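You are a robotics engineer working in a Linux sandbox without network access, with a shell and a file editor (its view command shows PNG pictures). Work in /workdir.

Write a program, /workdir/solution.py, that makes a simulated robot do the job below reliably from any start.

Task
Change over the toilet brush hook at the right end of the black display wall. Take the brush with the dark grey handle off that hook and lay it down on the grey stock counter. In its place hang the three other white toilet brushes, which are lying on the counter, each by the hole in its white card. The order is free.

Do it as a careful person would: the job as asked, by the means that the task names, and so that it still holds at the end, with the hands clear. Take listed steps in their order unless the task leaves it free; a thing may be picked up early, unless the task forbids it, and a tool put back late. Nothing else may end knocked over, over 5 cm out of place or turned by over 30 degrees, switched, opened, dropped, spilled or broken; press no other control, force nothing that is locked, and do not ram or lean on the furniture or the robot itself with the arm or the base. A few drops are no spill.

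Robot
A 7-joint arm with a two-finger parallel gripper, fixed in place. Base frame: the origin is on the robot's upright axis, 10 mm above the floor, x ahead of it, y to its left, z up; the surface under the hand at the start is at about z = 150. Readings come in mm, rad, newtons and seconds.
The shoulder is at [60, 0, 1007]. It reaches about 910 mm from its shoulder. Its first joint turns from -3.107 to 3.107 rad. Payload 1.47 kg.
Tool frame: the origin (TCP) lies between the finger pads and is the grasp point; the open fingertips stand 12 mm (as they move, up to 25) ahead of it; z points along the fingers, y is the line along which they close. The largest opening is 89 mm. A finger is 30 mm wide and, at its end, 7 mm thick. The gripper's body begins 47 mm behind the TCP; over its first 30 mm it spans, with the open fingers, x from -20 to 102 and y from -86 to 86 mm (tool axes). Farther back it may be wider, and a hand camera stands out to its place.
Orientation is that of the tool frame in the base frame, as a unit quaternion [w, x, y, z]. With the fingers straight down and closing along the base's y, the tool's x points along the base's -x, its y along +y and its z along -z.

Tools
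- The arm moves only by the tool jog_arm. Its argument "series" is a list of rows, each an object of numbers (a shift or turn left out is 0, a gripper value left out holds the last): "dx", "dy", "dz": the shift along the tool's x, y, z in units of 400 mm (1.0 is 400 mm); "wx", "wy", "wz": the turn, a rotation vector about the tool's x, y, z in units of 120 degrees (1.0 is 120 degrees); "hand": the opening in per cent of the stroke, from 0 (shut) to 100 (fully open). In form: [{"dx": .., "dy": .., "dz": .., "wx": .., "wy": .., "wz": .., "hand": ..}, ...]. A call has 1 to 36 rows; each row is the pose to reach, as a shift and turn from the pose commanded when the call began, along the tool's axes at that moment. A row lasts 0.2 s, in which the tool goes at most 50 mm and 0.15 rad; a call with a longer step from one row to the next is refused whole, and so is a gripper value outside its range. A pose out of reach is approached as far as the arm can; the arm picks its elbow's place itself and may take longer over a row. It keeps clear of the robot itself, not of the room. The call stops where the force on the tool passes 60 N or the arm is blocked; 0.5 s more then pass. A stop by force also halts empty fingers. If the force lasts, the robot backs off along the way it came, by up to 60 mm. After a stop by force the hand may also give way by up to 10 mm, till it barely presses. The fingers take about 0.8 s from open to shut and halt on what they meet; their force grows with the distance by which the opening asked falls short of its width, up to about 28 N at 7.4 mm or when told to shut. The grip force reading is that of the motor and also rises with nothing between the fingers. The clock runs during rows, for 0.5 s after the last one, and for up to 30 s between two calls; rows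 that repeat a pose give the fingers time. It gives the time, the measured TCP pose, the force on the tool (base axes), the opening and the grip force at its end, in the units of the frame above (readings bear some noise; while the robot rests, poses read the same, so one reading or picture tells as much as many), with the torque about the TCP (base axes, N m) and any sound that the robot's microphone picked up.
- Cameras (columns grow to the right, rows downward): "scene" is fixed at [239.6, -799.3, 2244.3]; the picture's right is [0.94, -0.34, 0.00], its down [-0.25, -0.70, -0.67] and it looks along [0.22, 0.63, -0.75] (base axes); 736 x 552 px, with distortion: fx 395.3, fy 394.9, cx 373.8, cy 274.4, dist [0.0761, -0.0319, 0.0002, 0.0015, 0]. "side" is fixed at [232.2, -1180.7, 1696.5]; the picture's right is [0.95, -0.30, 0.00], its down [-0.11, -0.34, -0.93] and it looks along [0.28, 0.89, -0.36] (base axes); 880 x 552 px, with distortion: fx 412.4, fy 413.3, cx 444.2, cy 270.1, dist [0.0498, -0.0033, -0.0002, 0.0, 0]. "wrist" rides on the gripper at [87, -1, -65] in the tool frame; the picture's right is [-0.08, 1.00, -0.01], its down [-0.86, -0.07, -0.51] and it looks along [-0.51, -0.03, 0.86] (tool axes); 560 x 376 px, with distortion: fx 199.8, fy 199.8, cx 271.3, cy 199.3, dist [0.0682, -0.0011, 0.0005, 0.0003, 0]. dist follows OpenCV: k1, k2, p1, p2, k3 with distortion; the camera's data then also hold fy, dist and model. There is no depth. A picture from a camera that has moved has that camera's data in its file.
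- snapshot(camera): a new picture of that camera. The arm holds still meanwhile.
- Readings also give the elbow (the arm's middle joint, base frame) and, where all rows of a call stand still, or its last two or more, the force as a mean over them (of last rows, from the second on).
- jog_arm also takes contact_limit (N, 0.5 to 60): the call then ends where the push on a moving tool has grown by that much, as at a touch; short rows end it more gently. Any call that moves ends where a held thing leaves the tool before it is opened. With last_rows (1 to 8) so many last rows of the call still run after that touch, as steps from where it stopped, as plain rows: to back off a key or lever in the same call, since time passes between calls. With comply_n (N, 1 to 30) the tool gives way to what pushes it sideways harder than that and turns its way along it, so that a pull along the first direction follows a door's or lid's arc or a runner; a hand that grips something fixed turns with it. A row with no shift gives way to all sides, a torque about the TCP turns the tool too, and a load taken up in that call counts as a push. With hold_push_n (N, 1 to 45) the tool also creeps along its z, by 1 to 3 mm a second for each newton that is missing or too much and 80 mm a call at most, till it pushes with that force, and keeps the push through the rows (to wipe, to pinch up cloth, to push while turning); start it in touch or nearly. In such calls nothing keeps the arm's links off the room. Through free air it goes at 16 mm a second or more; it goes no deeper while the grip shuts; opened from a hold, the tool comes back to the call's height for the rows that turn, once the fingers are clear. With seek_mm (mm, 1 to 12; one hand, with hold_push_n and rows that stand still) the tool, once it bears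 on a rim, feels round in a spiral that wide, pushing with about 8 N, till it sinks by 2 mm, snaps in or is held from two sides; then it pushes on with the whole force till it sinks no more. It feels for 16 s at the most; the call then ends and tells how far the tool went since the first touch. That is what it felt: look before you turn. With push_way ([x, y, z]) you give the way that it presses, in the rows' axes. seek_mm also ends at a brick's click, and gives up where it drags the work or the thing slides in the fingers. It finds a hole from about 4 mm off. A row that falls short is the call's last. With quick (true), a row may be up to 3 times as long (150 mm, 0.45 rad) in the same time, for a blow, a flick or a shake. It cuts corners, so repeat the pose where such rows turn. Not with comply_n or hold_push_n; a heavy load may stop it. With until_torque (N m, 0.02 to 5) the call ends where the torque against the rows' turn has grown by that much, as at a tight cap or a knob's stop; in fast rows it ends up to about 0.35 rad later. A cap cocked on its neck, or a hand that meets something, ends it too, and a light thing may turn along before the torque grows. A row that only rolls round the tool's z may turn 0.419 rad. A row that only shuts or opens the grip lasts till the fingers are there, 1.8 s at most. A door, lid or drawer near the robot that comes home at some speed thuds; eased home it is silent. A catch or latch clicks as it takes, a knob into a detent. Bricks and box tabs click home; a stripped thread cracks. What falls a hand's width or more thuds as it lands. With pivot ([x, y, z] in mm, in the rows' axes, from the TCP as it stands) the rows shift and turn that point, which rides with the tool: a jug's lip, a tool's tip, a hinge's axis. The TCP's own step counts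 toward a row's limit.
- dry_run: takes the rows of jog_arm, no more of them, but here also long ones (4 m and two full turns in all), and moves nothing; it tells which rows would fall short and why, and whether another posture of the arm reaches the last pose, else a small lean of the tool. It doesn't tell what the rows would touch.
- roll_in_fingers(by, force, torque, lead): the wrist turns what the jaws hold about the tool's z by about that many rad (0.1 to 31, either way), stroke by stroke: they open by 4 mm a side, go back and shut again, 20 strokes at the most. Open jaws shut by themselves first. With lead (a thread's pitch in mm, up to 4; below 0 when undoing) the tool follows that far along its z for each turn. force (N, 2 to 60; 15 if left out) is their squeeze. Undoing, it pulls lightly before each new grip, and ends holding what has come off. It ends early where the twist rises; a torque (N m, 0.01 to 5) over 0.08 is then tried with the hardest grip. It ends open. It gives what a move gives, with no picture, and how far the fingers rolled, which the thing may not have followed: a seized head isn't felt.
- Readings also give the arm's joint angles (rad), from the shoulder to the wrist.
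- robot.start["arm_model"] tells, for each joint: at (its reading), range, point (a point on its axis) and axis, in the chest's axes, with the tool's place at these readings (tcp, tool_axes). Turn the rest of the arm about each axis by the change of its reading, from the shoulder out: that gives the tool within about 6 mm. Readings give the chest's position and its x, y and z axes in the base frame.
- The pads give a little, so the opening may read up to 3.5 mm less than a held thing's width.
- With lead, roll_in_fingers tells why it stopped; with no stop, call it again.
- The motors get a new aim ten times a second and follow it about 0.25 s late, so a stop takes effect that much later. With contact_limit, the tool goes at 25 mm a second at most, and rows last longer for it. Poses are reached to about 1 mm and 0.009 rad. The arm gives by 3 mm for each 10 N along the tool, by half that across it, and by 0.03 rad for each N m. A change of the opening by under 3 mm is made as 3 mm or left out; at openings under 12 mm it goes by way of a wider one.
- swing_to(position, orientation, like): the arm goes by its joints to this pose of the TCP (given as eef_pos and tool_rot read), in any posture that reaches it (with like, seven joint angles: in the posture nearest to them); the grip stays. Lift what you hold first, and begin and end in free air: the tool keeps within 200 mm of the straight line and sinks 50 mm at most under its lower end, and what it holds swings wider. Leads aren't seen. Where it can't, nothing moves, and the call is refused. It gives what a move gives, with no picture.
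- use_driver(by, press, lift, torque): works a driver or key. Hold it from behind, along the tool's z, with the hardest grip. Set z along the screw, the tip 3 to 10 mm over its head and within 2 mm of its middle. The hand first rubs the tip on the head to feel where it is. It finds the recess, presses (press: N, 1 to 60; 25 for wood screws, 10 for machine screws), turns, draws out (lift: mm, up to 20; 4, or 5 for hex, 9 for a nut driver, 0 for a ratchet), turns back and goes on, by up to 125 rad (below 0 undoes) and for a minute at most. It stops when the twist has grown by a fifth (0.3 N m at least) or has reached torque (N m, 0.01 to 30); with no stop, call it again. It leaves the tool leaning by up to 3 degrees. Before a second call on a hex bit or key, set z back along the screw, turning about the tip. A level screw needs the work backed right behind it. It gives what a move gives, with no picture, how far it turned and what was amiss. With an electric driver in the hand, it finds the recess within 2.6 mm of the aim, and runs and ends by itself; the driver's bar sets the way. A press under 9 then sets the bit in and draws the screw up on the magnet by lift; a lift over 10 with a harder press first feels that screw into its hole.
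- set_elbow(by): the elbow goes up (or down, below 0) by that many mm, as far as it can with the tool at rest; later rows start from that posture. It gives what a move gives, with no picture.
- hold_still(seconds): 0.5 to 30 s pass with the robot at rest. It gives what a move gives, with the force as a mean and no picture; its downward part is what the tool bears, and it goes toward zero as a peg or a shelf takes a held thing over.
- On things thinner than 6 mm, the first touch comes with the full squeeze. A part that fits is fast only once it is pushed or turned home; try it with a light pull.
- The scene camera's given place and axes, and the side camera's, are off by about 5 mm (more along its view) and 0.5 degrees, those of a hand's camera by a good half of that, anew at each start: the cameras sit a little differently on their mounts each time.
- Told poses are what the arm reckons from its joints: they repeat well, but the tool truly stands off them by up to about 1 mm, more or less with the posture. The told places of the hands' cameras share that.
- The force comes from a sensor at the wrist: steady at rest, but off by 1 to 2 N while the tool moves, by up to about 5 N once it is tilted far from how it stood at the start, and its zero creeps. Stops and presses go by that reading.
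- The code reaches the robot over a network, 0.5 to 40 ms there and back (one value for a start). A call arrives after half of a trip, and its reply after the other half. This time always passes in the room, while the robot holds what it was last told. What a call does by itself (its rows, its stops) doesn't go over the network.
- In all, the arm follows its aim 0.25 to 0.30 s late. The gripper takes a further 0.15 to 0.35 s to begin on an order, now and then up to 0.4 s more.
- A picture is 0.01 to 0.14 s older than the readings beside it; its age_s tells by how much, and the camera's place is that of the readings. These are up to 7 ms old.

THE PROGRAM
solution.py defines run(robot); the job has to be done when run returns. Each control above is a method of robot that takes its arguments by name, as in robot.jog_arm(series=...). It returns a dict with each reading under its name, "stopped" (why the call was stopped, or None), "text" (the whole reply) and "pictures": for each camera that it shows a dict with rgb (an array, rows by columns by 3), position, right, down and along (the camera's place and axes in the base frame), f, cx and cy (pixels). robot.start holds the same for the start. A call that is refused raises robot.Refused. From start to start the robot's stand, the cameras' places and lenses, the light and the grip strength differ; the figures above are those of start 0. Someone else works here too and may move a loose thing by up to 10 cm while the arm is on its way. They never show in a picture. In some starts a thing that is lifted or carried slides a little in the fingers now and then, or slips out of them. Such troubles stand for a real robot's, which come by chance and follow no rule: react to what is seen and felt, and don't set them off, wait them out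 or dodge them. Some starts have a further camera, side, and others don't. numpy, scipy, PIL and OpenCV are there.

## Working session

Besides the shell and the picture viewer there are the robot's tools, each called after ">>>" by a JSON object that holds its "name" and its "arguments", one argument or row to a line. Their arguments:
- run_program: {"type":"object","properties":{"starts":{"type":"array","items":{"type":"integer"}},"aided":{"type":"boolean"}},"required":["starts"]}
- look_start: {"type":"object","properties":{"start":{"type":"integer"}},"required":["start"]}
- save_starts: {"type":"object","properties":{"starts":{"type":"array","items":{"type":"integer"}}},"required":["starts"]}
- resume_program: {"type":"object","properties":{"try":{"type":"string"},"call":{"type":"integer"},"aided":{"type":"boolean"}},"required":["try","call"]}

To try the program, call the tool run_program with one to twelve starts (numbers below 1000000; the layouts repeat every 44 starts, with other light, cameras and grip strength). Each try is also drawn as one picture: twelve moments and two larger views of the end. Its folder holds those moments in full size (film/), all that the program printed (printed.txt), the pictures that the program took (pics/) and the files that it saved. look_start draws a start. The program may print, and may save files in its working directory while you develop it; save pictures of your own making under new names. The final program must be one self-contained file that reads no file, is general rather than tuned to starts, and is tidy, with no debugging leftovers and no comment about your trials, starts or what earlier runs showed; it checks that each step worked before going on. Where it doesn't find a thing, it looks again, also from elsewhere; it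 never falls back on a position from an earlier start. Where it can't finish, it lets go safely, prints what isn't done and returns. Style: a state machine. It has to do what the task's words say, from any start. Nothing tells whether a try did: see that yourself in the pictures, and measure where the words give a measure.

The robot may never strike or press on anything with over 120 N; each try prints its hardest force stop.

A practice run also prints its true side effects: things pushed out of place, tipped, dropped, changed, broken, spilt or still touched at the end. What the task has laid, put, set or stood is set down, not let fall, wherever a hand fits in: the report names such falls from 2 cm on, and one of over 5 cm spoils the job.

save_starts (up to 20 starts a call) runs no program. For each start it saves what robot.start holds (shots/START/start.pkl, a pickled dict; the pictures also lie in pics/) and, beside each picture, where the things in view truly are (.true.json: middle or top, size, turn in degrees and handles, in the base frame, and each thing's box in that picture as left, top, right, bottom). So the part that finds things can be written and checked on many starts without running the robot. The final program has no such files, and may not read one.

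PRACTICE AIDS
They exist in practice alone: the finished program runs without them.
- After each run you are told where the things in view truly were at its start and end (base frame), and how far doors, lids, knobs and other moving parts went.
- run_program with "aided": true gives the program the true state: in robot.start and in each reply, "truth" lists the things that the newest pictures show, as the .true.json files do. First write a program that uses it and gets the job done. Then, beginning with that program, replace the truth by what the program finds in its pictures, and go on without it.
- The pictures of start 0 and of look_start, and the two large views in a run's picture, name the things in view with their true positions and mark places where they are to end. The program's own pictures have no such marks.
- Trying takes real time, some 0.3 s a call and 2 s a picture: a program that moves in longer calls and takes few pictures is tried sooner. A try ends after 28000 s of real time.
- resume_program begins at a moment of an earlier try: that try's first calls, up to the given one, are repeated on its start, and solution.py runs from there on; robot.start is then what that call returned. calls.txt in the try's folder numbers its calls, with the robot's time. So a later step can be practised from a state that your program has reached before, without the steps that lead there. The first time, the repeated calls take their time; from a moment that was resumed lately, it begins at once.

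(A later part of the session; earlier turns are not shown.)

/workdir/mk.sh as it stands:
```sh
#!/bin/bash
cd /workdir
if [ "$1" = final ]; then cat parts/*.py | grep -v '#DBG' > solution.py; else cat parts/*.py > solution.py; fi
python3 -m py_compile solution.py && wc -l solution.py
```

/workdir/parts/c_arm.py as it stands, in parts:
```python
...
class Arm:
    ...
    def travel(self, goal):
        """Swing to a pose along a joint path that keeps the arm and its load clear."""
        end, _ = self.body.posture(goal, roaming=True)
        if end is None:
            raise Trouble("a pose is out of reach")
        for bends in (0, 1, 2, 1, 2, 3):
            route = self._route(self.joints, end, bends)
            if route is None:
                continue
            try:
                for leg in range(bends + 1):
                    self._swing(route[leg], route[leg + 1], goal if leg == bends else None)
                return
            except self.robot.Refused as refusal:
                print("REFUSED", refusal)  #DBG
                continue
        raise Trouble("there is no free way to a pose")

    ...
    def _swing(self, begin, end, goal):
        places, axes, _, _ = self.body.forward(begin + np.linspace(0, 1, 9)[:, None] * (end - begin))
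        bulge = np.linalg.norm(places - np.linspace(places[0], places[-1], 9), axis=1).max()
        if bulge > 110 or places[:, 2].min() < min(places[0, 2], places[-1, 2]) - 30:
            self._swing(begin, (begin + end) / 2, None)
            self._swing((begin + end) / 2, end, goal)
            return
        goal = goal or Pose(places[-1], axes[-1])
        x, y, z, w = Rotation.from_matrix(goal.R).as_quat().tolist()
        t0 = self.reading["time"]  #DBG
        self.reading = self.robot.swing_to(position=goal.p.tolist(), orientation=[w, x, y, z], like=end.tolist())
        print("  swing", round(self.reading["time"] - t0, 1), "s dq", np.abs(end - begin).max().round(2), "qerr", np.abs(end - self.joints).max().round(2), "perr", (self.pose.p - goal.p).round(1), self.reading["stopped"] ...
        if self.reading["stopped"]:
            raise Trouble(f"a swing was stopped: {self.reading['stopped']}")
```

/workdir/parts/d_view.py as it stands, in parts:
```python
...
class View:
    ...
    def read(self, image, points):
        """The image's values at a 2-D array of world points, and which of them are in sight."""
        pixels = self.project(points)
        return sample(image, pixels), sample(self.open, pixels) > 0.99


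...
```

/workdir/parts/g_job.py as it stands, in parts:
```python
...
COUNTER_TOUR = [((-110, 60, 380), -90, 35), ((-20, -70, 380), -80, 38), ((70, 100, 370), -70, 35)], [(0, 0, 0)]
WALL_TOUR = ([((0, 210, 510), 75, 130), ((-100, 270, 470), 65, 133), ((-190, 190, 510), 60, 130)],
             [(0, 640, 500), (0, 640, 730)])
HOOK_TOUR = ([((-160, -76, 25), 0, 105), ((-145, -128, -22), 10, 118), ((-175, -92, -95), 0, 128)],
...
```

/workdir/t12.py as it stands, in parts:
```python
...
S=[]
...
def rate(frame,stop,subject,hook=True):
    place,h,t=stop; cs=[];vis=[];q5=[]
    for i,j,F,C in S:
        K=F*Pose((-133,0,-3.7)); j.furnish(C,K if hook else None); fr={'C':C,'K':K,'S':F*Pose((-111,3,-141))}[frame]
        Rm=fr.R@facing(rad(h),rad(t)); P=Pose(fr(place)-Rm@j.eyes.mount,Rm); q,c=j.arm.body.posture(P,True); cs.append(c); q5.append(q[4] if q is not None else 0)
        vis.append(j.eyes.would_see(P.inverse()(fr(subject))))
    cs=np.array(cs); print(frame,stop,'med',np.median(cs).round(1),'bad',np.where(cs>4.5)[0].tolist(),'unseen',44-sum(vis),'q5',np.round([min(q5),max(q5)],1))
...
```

>>> {"name": "run_program", "arguments": {
  "starts": [28],
  "aided": true
}}

```text
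start 28: the program ran to its end; ended at 87 s after 64 calls; force stops 0; side effects: none; picture: runs/011_start28/film.png
truly, at the start (base frame, mm): rim brush middle [496.0, 325.0, 1458.0], turned -90.0 degrees; orange-handled curved toilet brush middle [493.0, -383.0, 924.0], turned 90.0 degrees; brush hook top [605.0, 341.0, 1661.0], turned -90.0 degrees; orange-handled curved toilet brush middle [560.0, -212.0, 923.0], turned 90.0 degrees; brown-handled curved toilet brush middle [433.0, -291.0, 922.0], turned -90.0 degrees
truly, at the end (base frame, mm): rim brush middle [496.0, 325.0, 1458.0], turned -90.0 degrees; orange-handled curved toilet brush middle [493.0, -383.0, 924.0], turned 90.0 degrees; brush hook top [605.0, 341.0, 1661.0], turned -90.0 degrees; orange-handled curved toilet brush middle [560.0, -212.0, 923.0], turned 90.0 degrees; brown-handled curved toilet brush middle [433.0, -291.0, 922.0], turned -90.0 degrees
truly, parts that move: light switch rocker turns from -7 (shut) to 7 (open) degrees: 7 at the start, 7 to 7 on the way, 7 at the end; top stock counter drawer slides from 0 (shut) to 475 (open) mm: 0 at the start, 0 to 0 on the way, 0 at the end; brush ticket holder turns from 0 (shut) to 80 (open) degrees: 0 at the start, 0 to 0 on the way, 0 at the end; squeegee ticket holder turns from 0 (shut) to 120 (open) degrees: 0 at the start, 0 to 0 on the way, 0 at the end; second squeegee ticket holder turns from 0 (shut) to 120 (open) degrees: 0 at the start, 0 to 0 on the way, 0 at the end; mop ticket holder turns from 0 (shut) to 120 (open) degrees: 0 at the start, 0 to 0 on the way, 0 at the end

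  swing 6.7 s dq 0.82 qerr 0.01 perr [ 0.5  0.5 -0.2] None
  swing 1.7 s dq 0.82 qerr 0.01 perr [-0.1  0.   0. ] None
  swing 2.2 s dq 1.37 qerr 0.07 perr [ 0.6  0.2 -0.1] None
  pic 12
  stop changed [-141.35 -135.17  -15.31] (array([ -0.,  -0., -50.]), 0, 0)
  swing 2.9 s dq 0.37 qerr 0.06 perr [ 0.5 -0.1  0.5] None
  pic 13
  swing 1.5 s dq 0.64 qerr 0.06 perr [-0.3  0.6  0.4] None
  pic 14
  swing 1.3 s dq 0.41 qerr 0.06 perr [0.4 0.2 0. ] None
  pic 15
  swing 1.4 s dq 0.48 qerr 0.02 perr [ 0.3  0.5 -0. ] None
  pic 16
old [-87.9  24.6  40.6] [ 1.1 -0.9  0.2] 0.5 eye [-89.9  22.  177. ] [0.  0.  0.1] hook [-151.5   19.6  173.7] [0.  0.1 0.2] 0.28
FIND_OLD: the hook's tip is not seen
== FIND_OLD 60.2
  stop changed [ 12.27 216.86 521.62] (array([0., 0., 0.]), 0, -10)
VIA 1 lack 0 off 0.95 [49. 88.]
  swing 2.9 s dq 0.89 qerr 0.07 perr [-0.2 -0.3 -0.3] None
  swing 1.7 s dq 0.89 qerr 0.03 perr [-0.1  0.1  0.4] None
  swing 2.0 s dq 1.17 qerr 0.03 perr [0.6 0.2 0.5] None
REFUSED it found no way there; nothing moved
VIA 2 lack -5 off 0.0 [68. 88.]
  swing 1.6 s dq 0.39 qerr 0.03 perr [0.4 0.1 0.3] None
REFUSED it found no way there; nothing moved
VIA 1 lack -8 off 0.0 [53. 88.]
REFUSED it found no way there; nothing moved
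VIA 2 lack -8 off 0.0 [53. 88.]
  swing 2.1 s dq 0.27 qerr 0.01 perr [0.5 0.7 0.6] None
  swing 1.1 s dq 0.27 qerr 0.03 perr [ 0.1  0.3 -0.3] None
  swing 1.0 s dq 0.27 qerr 0.16 perr [ 0.9 -0.5  0.3] None
  pic 17
  stop changed [-101.55  296.66  468.63] (array([0., 0., 0.]), 0, -10)
  swing 1.9 s dq 0.85 qerr 0.03 perr [ 0.   0.8 -0.7] None
  pic 18
  stop changed [-215.11  182.46  504.68] (array([0., 0., 0.]), 10, -10)
  swing 1.8 s dq 0.64 qerr 0.05 perr [ 0.4 -0.7  0.3] None
  pic 19
hanging []
FIND_OLD: the brush with the dark grey handle is not seen
== FIND_OLD 76.3
  stop changed [ 27.24 186.16 541.53] (array([0., 0., 0.]), 0, -10)
VIA 1 lack 0 off 0.52 [30. 73.]
  swing 2.8 s dq 0.35 qerr 0.03 perr [-0.2 -1.2  0. ] None
  swing 2.3 s dq 0.69 qerr 0.1 perr [ 0.1  1.7 -0.3] None
  pic 20
  swing 3.2 s dq 1.38 qerr 0.03 perr [-0.3 -0.  -0.1] None
  pic 21
  stop changed [-217.99  190.79  506.58] (array([0., 0., 0.]), 10, -10)
  swing 2.2 s dq 1.01 qerr 0.01 perr [-0.1  0.   0.1] None
  pic 22
hanging [('[-38.7 203.2  84.1] [0.9 0.2 0.2]', 0.62)]
  stop changed [-145.72  -56.39   34.22] None
  stop changed [-164.94 -137.44  -32.4 ] None
  stop changed [-159.81  -90.1   -78.95] None
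FIND_OLD: the camera cannot be brought into place
```

```bash
cd /workdir && cat runs/011_start28/printed.txt | grep -v '^  swing' ; ls runs/011_start28 runs/011_start28/pics; cat mont.py dev.py
```

```text
== SURVEY 0.0
  pic 1
  pic 2
  pic 3
VIA 1 lack -1 off 0.19 [74. 73.]
  pic 4
VIA 1 lack 0 off 0.11 [59. 82.]
  pic 5
calib [ 2.76 -1.16 -1.84] [-0.3  -0.21  0.3 ] h 911.27 n [141, 137, 118, 90, 101, 107, 77, 69, 72, 49] res 0.09 arm 1.7
  handle [0.96 0.97]
  lying True [-240.7 -627.2 -739.9] [  -1.8    0.5 -179.8] [0.99, 0.99, 0.96] 0.32
  handle [0.1  0.15]
  lying False [-180.3 -729.7 -738.5] [   0.6   -0.2 -179.9] [0.92, 0.99, 0.97] 0.3
  handle [0.95 0.93 0.96]
  lying True [  22.2 -558.3 -740.7] [-1.2  0.6 -0. ] [0.99, 0.99, 0.96] 0.23
  handle [0.97 0.98]
  handle [0.98 0.98]
  handle [0.96 0.95 0.91]
  handle []
  handle [0.85 0.91]
  tried [0.96, 0.92, 0.96, 0.0, 0.0, 0.23, 0.0, 0.15]
counter [-125.3 -638.3 -749.7] [0.  0.  0.1]
== FIND_OLD 22.8
  stop changed [  0. 210. 510.] (array([0., 0., 0.]), 0, -10)
REFUSED it found no way there; nothing moved
VIA 1 lack -44 off 0.0 [89. 95.]
  pic 6
  stop changed [-100.  270.  470.] (array([0., 0., 0.]), 10, 0)
  pic 7
  stop changed [-190.  190.  510.] (array([0., 0., 0.]), 0, -10)
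  pic 8
hanging []
FIND_OLD: the brush with the dark grey handle is not seen
== FIND_OLD 35.8
  stop changed [-11.76 215.61 503.3 ] (array([0., 0., 0.]), 0, -10)
VIA 1 lack 0 off 0.11 [75. 84.]
  pic 9
  stop changed [-106.29  277.73  472.56] (array([0., 0., 0.]), 0, -10)
  pic 10
  stop changed [-191.11  186.99  505.83] (array([0., 0., 0.]), 10, -10)
  pic 11
hanging [('[-98.4  17.4  48.9] [-0.7 -1.3  0.2]', 0.59)]
  stop changed [-165.04  -81.59   20.69] (array([ -0.,  -0., -90.]), 10, 10)
VIA 1 lack 0 off 0.17 [57. 51.]
  pic 12
  stop changed [-141.35 -135.17  -15.31] (array([ -0.,  -0., -50.]), 0, 0)
  pic 13
  pic 14
  pic 15
  pic 16
old [-87.9  24.6  40.6] [ 1.1 -0.9  0.2] 0.5 eye [-89.9  22.  177. ] [0.  0.  0.1] hook [-151.5   19.6  173.7] [0.  0.1 0.2] 0.28
FIND_OLD: the hook's tip is not seen
== FIND_OLD 60.2
  stop changed [ 12.27 216.86 521.62] (array([0., 0., 0.]), 0, -10)
VIA 1 lack 0 off 0.95 [49. 88.]
REFUSED it found no way there; nothing moved
VIA 2 lack -5 off 0.0 [68. 88.]
REFUSED it found no way there; nothing moved
VIA 1 lack -8 off 0.0 [53. 88.]
REFUSED it found no way there; nothing moved
VIA 2 lack -8 off 0.0 [53. 88.]
  pic 17
  stop changed [-101.55  296.66  468.63] (array([0., 0., 0.]), 0, -10)
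  pic 18
  stop changed [-215.11  182.46  504.68] (array([0., 0., 0.]), 10, -10)
  pic 19
hanging []
FIND_OLD: the brush with the dark grey handle is not seen
== FIND_OLD 76.3
  stop changed [ 27.24 186.16 541.53] (array([0., 0., 0.]), 0, -10)
VIA 1 lack 0 off 0.52 [30. 73.]
  pic 20
  pic 21
  stop changed [-217.99  190.79  506.58] (array([0., 0., 0.]), 10, -10)
  pic 22
hanging [('[-38.7 203.2  84.1] [0.9 0.2 0.2]', 0.62)]
  stop changed [-145.72  -56.39   34.22] None
  stop changed [-164.94 -137.44  -32.4 ] None
  stop changed [-159.81  -90.1   -78.95] None
FIND_OLD: the camera cannot be brought into place
runs/011_start28:
calls.txt
film
film.png
pics
printed.txt
solution.py
w001.pkl
w002.pkl
w003.pkl
w004.pkl
w005.pkl
w006.pkl
w007.pkl
w008.pkl
w009.pkl
w010.pkl
w011.pkl
w012.pkl
w013.pkl
w014.pkl
w015.pkl
w016.pkl
w017.pkl
w018.pkl
w019.pkl
w020.pkl
w021.pkl
w022.pkl

runs/011_start28/pics:
000_scene.json
000_scene.png
000_side.json
000_side.png
000_wrist.json
000_wrist.png
001_scene.json
001_scene.png
006_wrist.json
006_wrist.png
008_wrist.json
008_wrist.png
010_wrist.json
010_wrist.png
014_wrist.json
014_wrist.png
018_wrist.json
018_wrist.png
024_wrist.json
024_wrist.png
027_wrist.json
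027_wrist.png
029_wrist.json
029_wrist.png
033_wrist.json
033_wrist.png
035_wrist.json
035_wrist.png
037_wrist.json
037_wrist.png
042_wrist.json
042_wrist.png
045_wrist.json
045_wrist.png
047_wrist.json
047_wrist.png
049_wrist.json
049_wrist.png
051_wrist.json
051_wrist.png
064_wrist.json
064_wrist.png
067_wrist.json
067_wrist.png
069_wrist.json
069_wrist.png
073_wrist.json
073_wrist.png
075_wrist.json
075_wrist.png
078_wrist.json
078_wrist.png
import sys,pickle,cv2,numpy as np
# usage: mont.py dir scale cols gamma names...
d=sys.argv[1]; sc=float(sys.argv[2]); cols=int(sys.argv[3]); g=float(sys.argv[4]); ims=[]
for n in sys.argv[5:]:
    if n.endswith('.png') or n.endswith('.jpg'): im=cv2.imread(f'{d}/{n}')
    else:
        o=pickle.load(open(f'{d}/{n}.pkl','rb')); im=list(o['pictures'].values())[0]['rgb'][:,:,::-1]
    im=(255*(im/255.)**g).astype(np.uint8)
    im=cv2.resize(im,None,fx=sc,fy=sc,interpolation=cv2.INTER_CUBIC if sc>=1 else cv2.INTER_AREA)
    if ims and im.shape!=ims[0].shape: im=cv2.resize(im,ims[0].shape[1::-1])
    cv2.putText(im,n[-24:],(5,15),0,0.5,(0,255,255),1); ims.append(im)
while len(ims)%cols: ims.append(ims[0]*0)
cv2.imwrite('v/a.png',np.vstack([np.hstack(ims[i:i+cols]) for i in range(0,len(ims),cols)]))
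import glob,pickle,time,sys,os
for f in sorted(glob.glob('/workdir/parts/*.py')): exec(compile(open(f).read(),f,'exec'))
from cam import truth,start,grid
np.set_printoptions(precision=2,suppress=True,linewidth=200)
def lv(f,fix=None,opening=89):
    o=pickle.load(open(f,'rb')); n,p=list(o['pictures'].items())[0]
    T=pose_of({'eef_pos':o['pose'][0],'tool_rot':o['pose'][1]})
    if 'fix' in o and fix is None: fix=Pose(*o['fix'])
    v=View(p,fix,T,o.get('opening',opening)) if n=='wrist' else View(p)
    v.truth=o.get('truth'); return v
def orth(v,P,xr,yr,res,st=10,g=1):
    xs=np.arange(xr[0],xr[1],res); ys=np.arange(yr[1],yr[0],-res)
    uv=v.project(P(xs[None,:,None]*EX+ys[:,None,None]*EY)).astype(np.float32)
    return grid(cv2.remap(v.rgb,uv[...,0],uv[...,1],cv2.INTER_CUBIC)[:,:,::-1].clip(0,255).copy(),xr,yr,res,st,g)
```

```bash
cd /workdir && python3 mont.py runs/011_start28 1 3 1 w006 w007 w008 w009 w010 w011 w017 w018 w019
```

```text
(no output)
```

View /workdir/v/a.png

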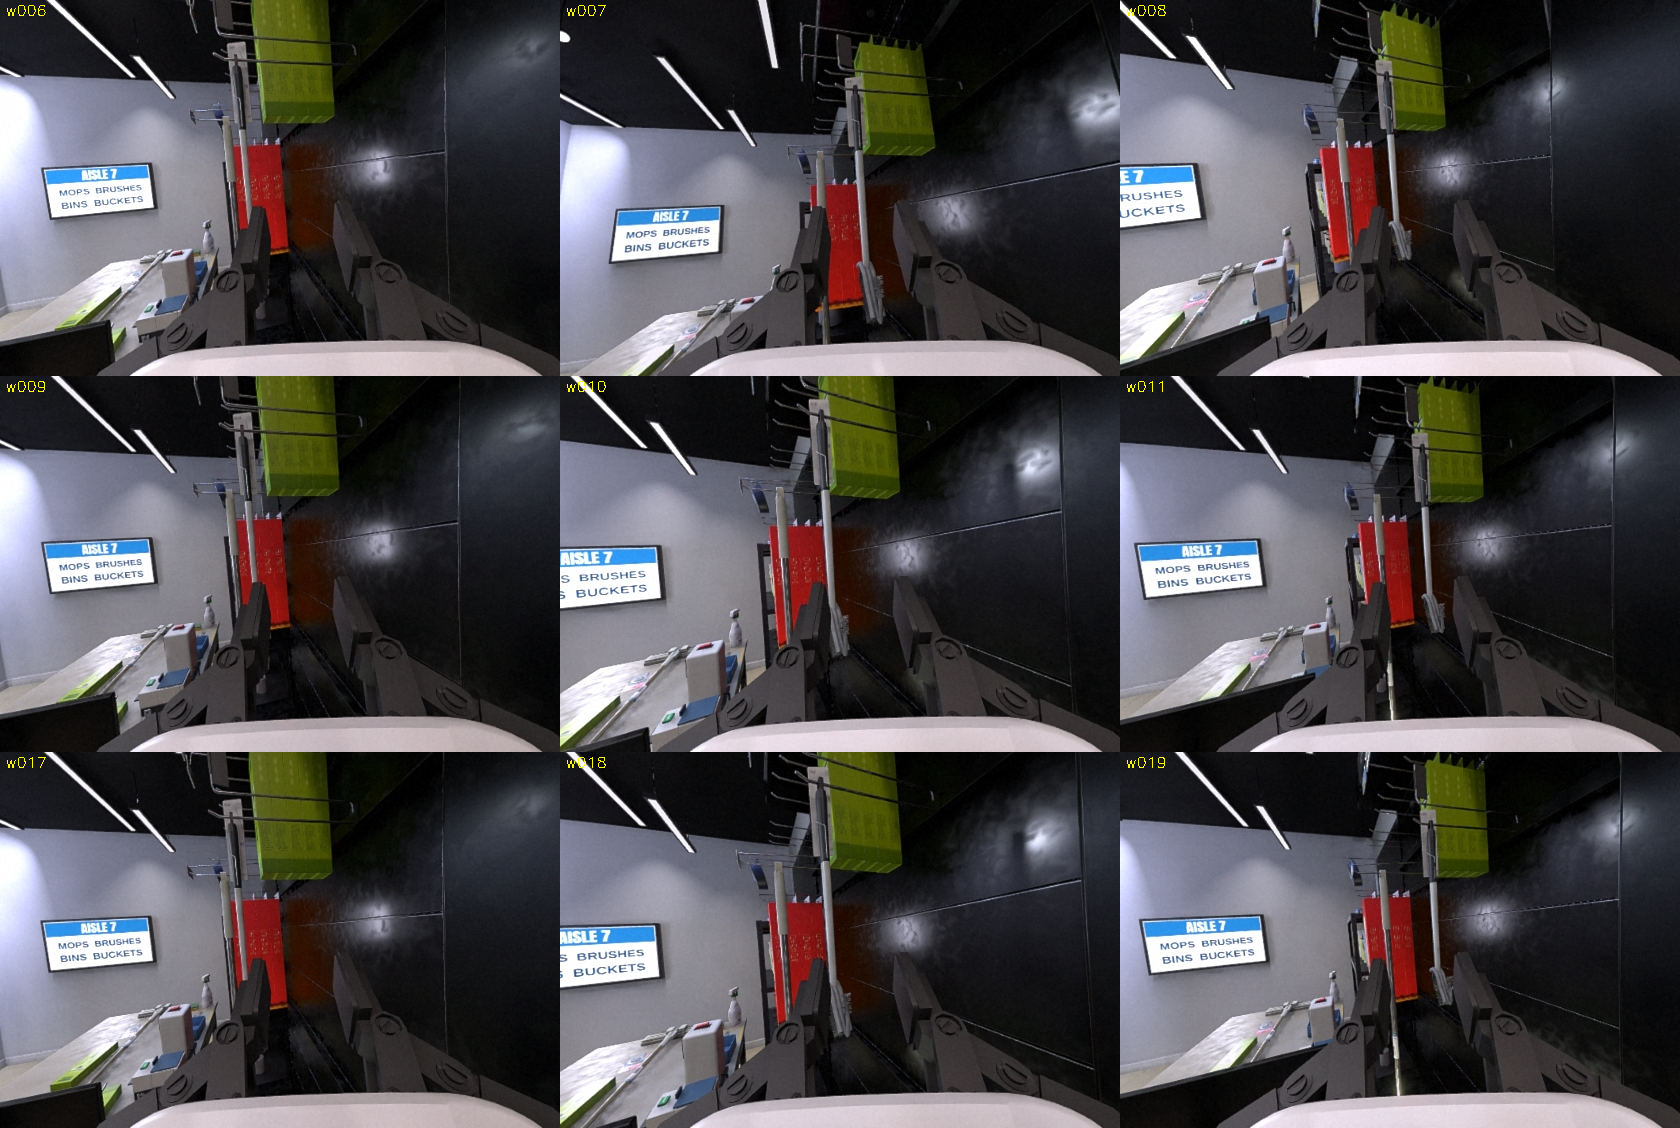

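```bash
cd /workdir && cat t12.py t13.py; cat cam.py | head -60
```

```text
exec(open('dev.py').read())
# how well do candidate stops suit all layouts?
S=[]
for i in range(44):
    O,H,th=truth(i); s=start(i); F=Pose(O,H)
    class R: start=s
    j=Job(R); C=F*Pose((-115,-637,-750)); S.append((i,j,F,C))
def rate(frame,stop,subject,hook=True):
    place,h,t=stop; cs=[];vis=[];q5=[]
    for i,j,F,C in S:
        K=F*Pose((-133,0,-3.7)); j.furnish(C,K if hook else None); fr={'C':C,'K':K,'S':F*Pose((-111,3,-141))}[frame]
        Rm=fr.R@facing(rad(h),rad(t)); P=Pose(fr(place)-Rm@j.eyes.mount,Rm); q,c=j.arm.body.posture(P,True); cs.append(c); q5.append(q[4] if q is not None else 0)
        vis.append(j.eyes.would_see(P.inverse()(fr(subject))))
    cs=np.array(cs); print(frame,stop,'med',np.median(cs).round(1),'bad',np.where(cs>4.5)[0].tolist(),'unseen',44-sum(vis),'q5',np.round([min(q5),max(q5)],1))
if __name__=='__main__':
  for st in WALL_TOUR[0]+[((-10,220,500),75,130),((-100,280,450),65,135),((-190,200,500),55,130),((-10,150,520),75,125),((-120,220,520),65,125)]: rate('C',st,[(4,640,530),(4,640,700)],False)
  for st in HOOK_TOUR[0]+[((-150,-72,34),5,95),((-150,-72,34),-5,100),((-150,-72,34),-10,115),((-145,-130,-22),5,110),((-145,-130,-22),5,120),((-180,-95,-95),0,125),((-180,-95,-95),-5,130)]: rate('K',st,HOOK_TOUR[1])
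  for st in SHAFT_TOUR[0]+[((-220,-20,-30),0,120)]: rate('S',st,SHAFT_TOUR[1])
  for st in COUNTER_TOUR[0]+CALIBRATION_TOUR[0]+[((-30,-60,380),-80,42),((70,90,370),-70,35),((-70,150,330),90,-5)]: rate('C',st,[(0,0,0)])
from t12 import *
for i,j,F,C in S:
    K=F*Pose((-133,0,-3.7)); j.furnish(C,K); j.hook=K; b=j.arm.body
    if b.posture(j.on_hook(CARD_UP,-95,LEAN)*grasp(-108,rad(35)))[1]<1: continue
    print(i,F.inverse()(b.shoulder).round(),'mast',F.inverse()(b.chest+(-100,170,0)).round())
    for x in (-95,-70,-42,20):
        out=f'   x {x}'
        for tilt,yaw in (25,0),(35,0),(45,0),(35,10),(35,20):
            P=j.on_hook(CARD_UP,x,LEAN)*Pose(R=turn(rad(yaw)*EX))*grasp(-108,rad(tilt)); q,c=b.posture(P)
            out+=f' | t{tilt} y{yaw} c{c:.1f} cl{b.clearance(q[None],False)[0]:.0f} s{b.strain(q[None])[0]:.1f}'
        print(out)
import numpy as np,cv2,pickle
class Cam:
    def __init__(s,p):
        s.rgb=np.asarray(p['rgb']); s.o=np.array(p['position'],float)
        s.M=np.array([p['right'],p['down'],p['along']],float)
        s.K=np.array([[p['f'],0,p['cx']],[0,p.get('fy',p['f']),p['cy']],[0,0,1.]]); s.d=np.array(p.get('dist',np.zeros(5)),float)
    def proj(s,P):
        P=np.asarray(P,float); c=(P.reshape(-1,3)-s.o)@s.M.T
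        return cv2.projectPoints(c,np.zeros(3),np.zeros(3),s.K,s.d)[0].reshape(P.shape[:-1]+(2,))
    def ray(s,uv):
        uv=np.asarray(uv,float); n=cv2.undistortPointsIter(uv.reshape(-1,1,2),s.K,s.d,None,None,(3,50,1e-9)).reshape(-1,2)
        r=np.c_[n,np.ones(len(n))]@s.M; return (r/np.linalg.norm(r,axis=1)[:,None]).reshape(uv.shape[:-1]+(3,))
def load(f):
    o=pickle.load(open(f,'rb')); return Cam(list(o['pictures'].values())[0])
def ortho(c,O,ex,ey,xr,yr,res):
    xs=np.arange(xr[0],xr[1],res); ys=np.arange(yr[1],yr[0],-res)
    P=O+xs[None,:,None]*ex+ys[:,None,None]*ey
    uv=c.proj(P).astype(np.float32)
    return cv2.remap(c.rgb,uv[...,0],uv[...,1],cv2.INTER_CUBIC)[:,:,::-1].copy()
def grid(im,xr,yr,res,st,g=1):
    im=(255*(im/255.)**g).astype(np.uint8)
    for x in np.arange(np.ceil(xr[0]/st)*st,xr[1],st):
        for y in np.arange(np.ceil(yr[0]/st)*st,yr[1],st):
            cv2.circle(im,(int(round((x-xr[0])/res)),int(round((yr[1]-y)/res))),1,(0,0,255),-1)
        cv2.putText(im,f'{x:.0f}',(int((x-xr[0])/res)-12,10),0,0.35,(0,255,255),1)
    for y in np.arange(np.ceil(yr[0]/st)*st,yr[1],st): cv2.putText(im,f'{y:.0f}',(0,int((yr[1]-y)/res)+3),0,0.35,(0,255,255),1)
    return im
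import json,glob,math
def truth(i):
    th={}
    for f in glob.glob(f'shots/{i}/pics/*.true.json'):
        for o in json.load(open(f))['things']: th[(o['name'],tuple(o.get('centre',o.get('top'))))]=o
    th=list(th.values()); h=[o for o in th if o['name']=='brush hook'][0]
    a=np.radians(h['yaw']+90); H=np.array([[np.cos(a),-np.sin(a),0],[np.sin(a),np.cos(a),0],[0,0,1]])
    return np.array(h['top']),H,th
def start(i): return pickle.load(open(f'shots/{i}/start.pkl','rb'))
def hcam(i,name):
    c=Cam(start(i)['pictures'][name]); O,H,_=truth(i); c.o=H.T@(c.o-O); c.M=c.M@H; return c
def tri(obs):
    A=np.zeros((3,3));b=np.zeros(3)
    for c,uv in obs:
        r=c.ray(uv); P=np.eye(3)-np.outer(r,r); A+=P; b+=P@c.o
    X=np.linalg.solve(A,b); return X.round(1),[np.linalg.norm(c.proj(X)-uv).round(1) for c,uv in obs]
```

View /workdir/runs/011_start28/pics/001_scene.png

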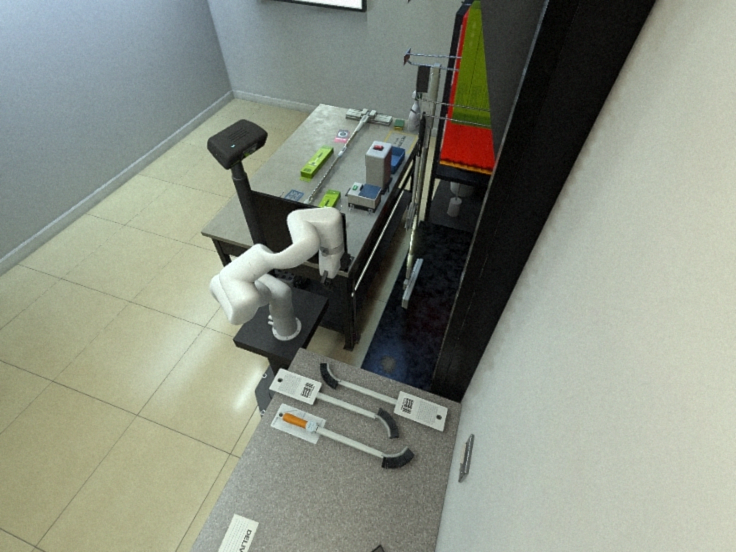

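```bash
cd /workdir && cat > t14.py <<'E'
from t12 import *
import t12
t12.S[:]=[s for s in S if s[0] in (0,4,5,6,9,10,14,16,21,24,28,34,38)]
for p in [(-160,260,480),(-200,200,510),(-250,300,520),(-200,350,500),(-300,400,560),(-280,480,540),(-300,300,600)]:
    az=math.degrees(math.atan2(640-p[1],4-p[0]))
    for h,t in [(az,125),(az-25,125),(az-25,110),(az-35,120),(az,105)]:
        rate('C',(p,round(h),t),[(4,640,500),(4,640,730)],False)
E
OMP_NUM_THREADS=1 timeout 500 python3 t14.py
```

```text
C ((-160, 260, 480), 67, 125) med 0.8 bad [8] unseen 31 q5 [-2.6  2.3]
C ((-160, 260, 480), 42, 125) med 1.1 bad [8] unseen 31 q5 [1.7 2.5]
C ((-160, 260, 480), 42, 110) med 0.7 bad [] unseen 42 q5 [1.1 2.2]
C ((-160, 260, 480), 32, 120) med 1.5 bad [1, 8, 12] unseen 34 q5 [1.7 2.4]
C ((-160, 260, 480), 67, 105) med 0.0 bad [12] unseen 44 q5 [1.4 1.8]
C ((-200, 200, 510), 65, 125) med 0.0 bad [] unseen 31 q5 [-2.8  2.1]
C ((-200, 200, 510), 40, 125) med 0.5 bad [10] unseen 31 q5 [1.9 2.4]
C ((-200, 200, 510), 40, 110) med 0.0 bad [] unseen 34 q5 [1.7 2.2]
C ((-200, 200, 510), 30, 120) med 0.5 bad [] unseen 31 q5 [1.5 2.4]
C ((-200, 200, 510), 65, 105) med 0.0 bad [] unseen 37 q5 [1.2 2. ]
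C ((-250, 300, 520), 53, 125) med 4.2 bad [1, 4, 8, 10, 11, 12] unseen 31 q5 [-2.7  2.6]
C ((-250, 300, 520), 28, 125) med 7.4 bad [0, 1, 4, 5, 6, 8, 9, 10, 11, 12] unseen 35 q5 [-2.6  2.7]
C ((-250, 300, 520), 28, 110) med 4.7 bad [0, 3, 4, 8, 10, 11, 12] unseen 36 q5 [-1.8  2.9]
C ((-250, 300, 520), 18, 120) med 6.7 bad [1, 4, 5, 6, 8, 9, 10, 11, 12] unseen 32 q5 [-2.8  2.5]
C ((-250, 300, 520), 53, 105) med 1.2 bad [8, 10, 12] unseen 39 q5 [-2.5  2. ]
C ((-200, 350, 500), 55, 125) med 5.2 bad [1, 4, 5, 6, 8, 9, 12] unseen 31 q5 [1.8 2.6]
C ((-200, 350, 500), 30, 125) med 5.7 bad [1, 4, 5, 6, 8, 9, 12] unseen 31 q5 [-2.9  2.8]
C ((-200, 350, 500), 30, 110) med 5.8 bad [1, 4, 5, 6, 8, 9, 12] unseen 44 q5 [-2.1  2.2]
C ((-200, 350, 500), 20, 120) med 6.3 bad [1, 5, 6, 8, 9, 10, 12] unseen 36 q5 [-2.7  3.1]
C ((-200, 350, 500), 55, 105) med 3.3 bad [1, 8, 10, 12] unseen 44 q5 [-2.8  2.2]
C ((-300, 400, 560), 38, 125) med 12.8 bad [0, 1, 3, 4, 5, 6, 8, 9, 12] unseen 31 q5 [-2.9  3.1]
C ((-300, 400, 560), 13, 125) med 16.5 bad [0, 1, 4, 5, 6, 8, 9, 10, 11, 12] unseen 44 q5 [-3.1  3. ]
C ((-300, 400, 560), 13, 110) med inf bad [0, 1, 2, 3, 4, 5, 6, 7, 8, 9, 10, 11, 12] unseen 34 q5 [0.  2.8]
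C ((-300, 400, 560), 3, 120) med 18.6 bad [0, 1, 3, 4, 5, 6, 8, 9, 10, 11, 12] unseen 31 q5 [-3.   2.9]
C ((-300, 400, 560), 38, 105) med 6.7 bad [0, 2, 3, 4, 5, 6, 7, 9, 10, 11, 12] unseen 36 q5 [-2.8  2.6]
C ((-280, 480, 540), 29, 125) med 4.4 bad [1, 4, 5, 8, 9, 12] unseen 31 q5 [-2.8  0. ]
C ((-280, 480, 540), 4, 125) med 9.7 bad [0, 1, 4, 5, 6, 8, 9, 12] unseen 44 q5 [-2.7  2.7]
C ((-280, 480, 540), 4, 110) med 11.6 bad [0, 1, 3, 4, 5, 6, 8, 9, 12] unseen 40 q5 [-2.6  0. ]
C ((-280, 480, 540), -6, 120) med 9.9 bad [0, 1, 3, 4, 5, 6, 8, 9, 12] unseen 33 q5 [-2.4  2.9]
C ((-280, 480, 540), 29, 105) med 72.6 bad [0, 1, 2, 4, 5, 6, 7, 8, 9, 10, 11, 12] unseen 44 q5 [-1.9  2.4]
C ((-300, 300, 600), 48, 125) med 1.8 bad [10, 11] unseen 31 q5 [-2.7  2.7]
C ((-300, 300, 600), 23, 125) med 4.1 bad [3, 4, 8, 10, 11, 12] unseen 44 q5 [-2.1  2.7]
C ((-300, 300, 600), 23, 110) med 1.8 bad [3, 4, 10, 11] unseen 31 q5 [-1.4  2.7]
C ((-300, 300, 600), 13, 120) med 4.7 bad [0, 3, 4, 6, 8, 10, 12] unseen 33 q5 [-2.1  2.7]
C ((-300, 300, 600), 48, 105) med 1.1 bad [10] unseen 31 q5 [-2.4  2.2]
```

```bash
cd /workdir && cat > t14.py <<'E'
from t12 import *
import t12
for p in [(-140,270,560),(-140,270,640),(-220,190,560),(-280,170,620),(-300,230,700),(-230,290,700),(-330,200,560)]:
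    az=math.degrees(math.atan2(640-p[1],4-p[0]))
    el=math.degrees(math.atan2(600-p[2],math.hypot(640-p[1],4-p[0])))
    for h,t in [(az,116+el),(az+15,116+el),(az-15,116+el)]:
        rate('C',(p,round(h),round(t)),[(4,640,480),(4,640,740)],False)
E
OMP_NUM_THREADS=1 timeout 550 python3 t14.py
```

```text
C ((-140, 270, 560), 69, 122) med 0.0 bad [] unseen 0 q5 [1.6 2.5]
C ((-140, 270, 560), 84, 122) med 0.0 bad [] unseen 0 q5 [1.7 2.6]
C ((-140, 270, 560), 54, 122) med 0.0 bad [] unseen 0 q5 [1.7 2.6]
C ((-140, 270, 640), 69, 110) med 0.0 bad [] unseen 0 q5 [1.3 2.7]
C ((-140, 270, 640), 84, 110) med 0.0 bad [] unseen 0 q5 [1.6 2.5]
C ((-140, 270, 640), 54, 110) med 0.0 bad [] unseen 0 q5 [1.6 2.6]
C ((-220, 190, 560), 64, 121) med 0.0 bad [] unseen 0 q5 [-2.6  2.5]
C ((-220, 190, 560), 79, 121) med 0.0 bad [] unseen 0 q5 [-2.6  2.4]
C ((-220, 190, 560), 49, 121) med 0.0 bad [] unseen 0 q5 [1.5 2.6]
C ((-280, 170, 620), 59, 114) med 0.0 bad [] unseen 0 q5 [-2.5  2.7]
C ((-280, 170, 620), 74, 114) med 0.0 bad [] unseen 0 q5 [-2.5  2.7]
C ((-280, 170, 620), 44, 114) med 0.0 bad [] unseen 0 q5 [1.8 2.7]
C ((-300, 230, 700), 53, 105) med 0.0 bad [] unseen 0 q5 [1.5 2.9]
C ((-300, 230, 700), 68, 105) med 0.0 bad [] unseen 0 q5 [-2.7  2.9]
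C ((-300, 230, 700), 38, 105) med 0.0 bad [] unseen 0 q5 [1.5 2.8]
C ((-230, 290, 700), 56, 103) med 0.0 bad [] unseen 0 q5 [-2.5  2.8]
C ((-230, 290, 700), 71, 103) med 0.0 bad [] unseen 0 q5 [-2.4  2.8]
C ((-230, 290, 700), 41, 103) med 0.1 bad [] unseen 0 q5 [-1.1  2.6]
C ((-330, 200, 560), 53, 120) med 0.3 bad [] unseen 0 q5 [-2.7  2.7]
C ((-330, 200, 560), 68, 120) med 0.5 bad [] unseen 0 q5 [-2.7  2.4]
C ((-330, 200, 560), 38, 120) med 0.3 bad [8] unseen 0 q5 [-2.5  2.5]
```

```bash
cd /workdir && cat > t14.py <<'E'
from t12 import *
for st in [((-140,270,600),55,115),((-290,190,600),45,116),((-220,360,700),50,100),((-220,380,700),55,98),((-240,310,690),45,103)]:
    rate('C',st,[(4,640,480),(4,640,740)],False)
E
OMP_NUM_THREADS=1 timeout 550 python3 t14.py; grep -n "REFUSED" -B2 -A2 runs/011_start28/printed.txt | head -20; sed -n 18,26p runs/011_start28/calls.txt | cut -c1-400
```

```text
C ((-140, 270, 600), 55, 115) med 0.0 bad [] unseen 0 q5 [1.8 2.6]
C ((-290, 190, 600), 45, 116) med 0.0 bad [] unseen 0 q5 [-2.7  2.8]
C ((-220, 360, 700), 50, 100) med 0.5 bad [] unseen 0 q5 [-2.9  2.7]
C ((-220, 380, 700), 55, 98) med 0.5 bad [] unseen 0 q5 [-2.9  2.7]
C ((-240, 310, 690), 45, 103) med 0.3 bad [] unseen 0 q5 [-1.2  2.7]
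31-  stop changed [  0. 210. 510.] (array([0., 0., 0.]), 0, -10)
32-  swing 6.1 s dq 1.04 qerr 0.08 perr [ 0.2  0.6 -0.2] None
33:REFUSED it found no way there; nothing moved
34-VIA 1 lack -44 off 0.0 [89. 95.]
35-  swing 1.7 s dq 0.53 qerr 0.07 perr [0.  0.1 0. ] None
--
80-  swing 1.7 s dq 0.89 qerr 0.03 perr [-0.1  0.1  0.4] None
81-  swing 2.0 s dq 1.17 qerr 0.03 perr [0.6 0.2 0.5] None
82:REFUSED it found no way there; nothing moved
83-VIA 2 lack -5 off 0.0 [68. 88.]
84-  swing 1.6 s dq 0.39 qerr 0.03 perr [0.4 0.1 0.3] None
85:REFUSED it found no way there; nothing moved
86-VIA 1 lack -8 off 0.0 [53. 88.]
87:REFUSED it found no way there; nothing moved
88-VIA 2 lack -8 off 0.0 [53. 88.]
89-  swing 2.1 s dq 0.27 qerr 0.01 perr [0.5 0.7 0.6] None
18 31.9 s snapshot
19 34.1 s swing_to
20 34.1 s snapshot
21 35.8 s swing_to
22 35.8 s snapshot
23 38.0 s swing_to
24 39.1 s swing_to
25 39.1 s snapshot
26 41.1 s swing_to
```

```bash
cd /workdir && python3 - <<'E'
import re
p='parts/g_job.py'; s=open(p).read()
s=s.replace('''WALL_TOUR = ([((0, 210, 510), 75, 130), ((-100, 270, 470), 65, 133), ((-190, 190, 510), 60, 130)],
             [(0, 640, 500), (0, 640, 730)])''','''WALL_TOUR = ([((-140, 270, 600), 55, 115), ((-290, 190, 600), 45, 116), ((-220, 340, 690), 48, 102)],
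             [(0, 640, 480), (0, 640, 740)])''')
open(p,'w').write(s)
p='parts/c_arm.py'; s=open(p).read()
s=s.replace('''print("REFUSED", refusal)  #DBG''','''print("REFUSED", refusal, self.joints, self.asked)  #DBG''')
s=s.replace('''t0 = self.reading["time"]  #DBG''','''t0 = self.reading["time"]; self.asked = end  #DBG''')
open(p,'w').write(s)
E
./mk.sh
```

```text
1242 solution.py
```

>>> {"name": "run_program", "arguments": {
  "starts": [28],
  "aided": true
}}

```text
start 28: the program ran to its end; ended at 294 s after 198 calls; force stops 0; side effects: none; picture: runs/012_start28/film.png
truly, at the start (base frame, mm): rim brush middle [496.0, 325.0, 1458.0], turned -90.0 degrees; orange-handled curved toilet brush middle [493.0, -383.0, 924.0], turned 90.0 degrees; brush hook top [605.0, 341.0, 1661.0], turned -90.0 degrees; orange-handled curved toilet brush middle [560.0, -212.0, 923.0], turned 90.0 degrees; brown-handled curved toilet brush middle [433.0, -291.0, 922.0], turned -90.0 degrees
truly, at the end (base frame, mm): rim brush middle [488.0, -506.0, 926.0], turned -90.0 degrees; orange-handled curved toilet brush middle [496.0, 338.0, 1442.0], turned -90.0 degrees; brush hook top [605.0, 341.0, 1661.0], turned -90.0 degrees; orange-handled curved toilet brush middle [541.0, 343.0, 1442.0], turned 90.0 degrees; brown-handled curved toilet brush middle [580.0, 343.0, 1442.0], turned 90.0 degrees; brush ticket holder middle [479.0, 348.0, 1755.0], turned to 0.0 degrees (shut 0.0, open 80.0); boxed squeegee middle [576.0, 494.0, 1756.0], turned -90.0 degrees; boxed squeegee middle [617.0, 497.0, 1756.0], turned -90.0 degrees; boxed squeegee middle [657.0, 498.0, 1756.0], turned -90.0 degrees
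truly, parts that move: light switch rocker turns from -7 (shut) to 7 (open) degrees: 7 at the start, 7 to 7 on the way, 7 at the end; top stock counter drawer slides from 0 (shut) to 475 (open) mm: 0 at the start, 0 to 0 on the way, 0 at the end; brush ticket holder turns from 0 (shut) to 80 (open) degrees: 0 at the start, 0 to 0 on the way, 0 at the end; squeegee ticket holder turns from 0 (shut) to 120 (open) degrees: 0 at the start, 0 to 0 on the way, 0 at the end; second squeegee ticket holder turns from 0 (shut) to 120 (open) degrees: 0 at the start, 0 to 0 on the way, 0 at the end; mop ticket holder turns from 0 (shut) to 120 (open) degrees: 0 at the start, 0 to 0 on the way, 0 at the end; second stock counter drawer slides from 0 (shut) to 475 (open) mm: 0 at the start, 0 to 0 on the way, 0 at the end
 0 0.77 hole [182.9   0.4 152.8] d [ 0.1 -0.2  0.3] [-0.1  0.2 -0. ]
  hole at [20.5 -0.8 -0.4] [-0.5, 0.1, -1.4]
  slid None [-0.4, -0.1, -1.4] [-59.6  -0.7  -2.8] [ 0.1 -0.1 -0.1]
  lower [-0.5, -0.4, -1.1] [74.7 -1.6 -0.5]
  lower [-0.5, -0.1, -1.3] [74.9 -1.1 -1.7]
  lower [-0.4, -0.1, -1.3] [74.3 -0.8 -3.4]
  lower [-0.2, 0.2, -1.3] [74.3 -0.6 -3.9]
  lower [-0.1, 0.4, 2.3] [74.4 -0.9 -4.1]
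== PICK 234.7
VIA 1 lack -1 off 0.36 [50. 94.]
  swing 2.2 s dq 0.72 qerr 0.06 perr [-0.4 -0.1 -0.1] None
  swing 2.4 s dq 0.8 qerr 0.0 perr [0.6 0.3 0.2] None
  pic 48
  swing 1.7 s dq 0.78 qerr 0.01 perr [0.2 0.6 0.4] None
  pic 49
  swing 2.1 s dq 0.41 qerr 0.02 perr [-0.6 -1.3 -0. ] None
  pic 50
  handle [0.1  0.14]
  lying False [-181.2 -730.2 -738.4] [  0.9  -0.2 179.9] [0.95, 0.99, 0.97] 0.29
  handle [0.93 0.9 ]
  handle [0.94 0.95]
  handle [0.93 0.98 0.65]
  handle [0.96 0.91 0.97]
  tried [0.95, 0.19, 0.23, 0.2, 0.18]
  take False [-181.2 -730.2 -738.4] [  0.9  -0.2 179.9] [-95.   0.  18.] 20 True
  swing 5.6 s dq 1.2 qerr 0.01 perr [ 0.4  0.4 -0.3] None
  pic 51
  again [-180.7 -728.3 -738.2] [  1.2  -0.3 179.9] 0.93
  pic 52
  again [-179.9 -728.4 -737.1] [  1.3  -0.5 180. ] 0.93
  grip 19.7 [0.1, 0.1, 1.0] 27.9
  pic 53
  held 0 0.89 hole [218.8   1.3 101.5] d [ 0.5 -1.5  1.7] [-0.1  0.7 -0.2]
  pic 54
  held 0 0.78 hole [219.1   1.5 100.5] d [ 0.   0.2 -1.5] [ 0.3 -0.6 -0.1]
== HANG 259.7
  attitude [ 0. 13.  0.]
VIA 1 lack 0 off 0.23 [45. 38.]
  swing 3.0 s dq 0.95 qerr 0.1 perr [-0.   0.6 -0. ] None
  swing 2.7 s dq 1.13 qerr 0.08 perr [ 0.8 -0.1  0.3] None
  pic 55
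  held 0 0.65 hole [214.8   1.3  95. ] d [-6.   0.1  0. ] [ 1.2 -0.8  0. ]
  pic 56
  held 0 0.75 hole [214.3   1.4  97. ] d [0.2 0.  0.1] [-0.9  0.5 -0. ]
  hole at [-44.7   0.4  13.8] [-0.1, -0.5, -1.2]
  pic 57
  held 0 0.75 hole [214.3   1.1  96.9] d [0.  0.  0.3] [-0.   0.   0.1]
  hole at [-7.7  1.2  4. ] [-0.5, -0.3, -1.0]
  pic 58
  held 0 0.57 hole [209.8   0.8  95.5] d [-4.7  0.  -1. ] [-0.3 -0.2  0.1]
  hole at [19.3  0.3 -4.2] [-0.4, -0.1, -1.3]
  slid None [-0.1, -0.2, -0.9] [-100.4    0.5   -3.6] [-0.2 -0.5 -0. ]
  lower [-0.4, -0.3, -1.0] [33.6  0.7 -0.9]
  lower [-0.4, -0.3, -1.0] [33.6  1.  -2.1]
  lower [-0.3, -0.3, -1.1] [33.6  1.2 -3.5]
  lower [-0.2, -0.2, -1.2] [33.6  1.8 -5. ]
  lower [-0.4, -0.2, -1.3] [33.4  1.6 -6.4]
  lower [-0.3, -0.2, -1.2] [33.4  1.4 -6.7]
  lower [-0.3, -0.3, -0.4] [33.3  1.2 -7.8]
  lower [-0.1, 0.2, 2.7] [32.8  0.9 -8.1]
== CHECK 293.7
```

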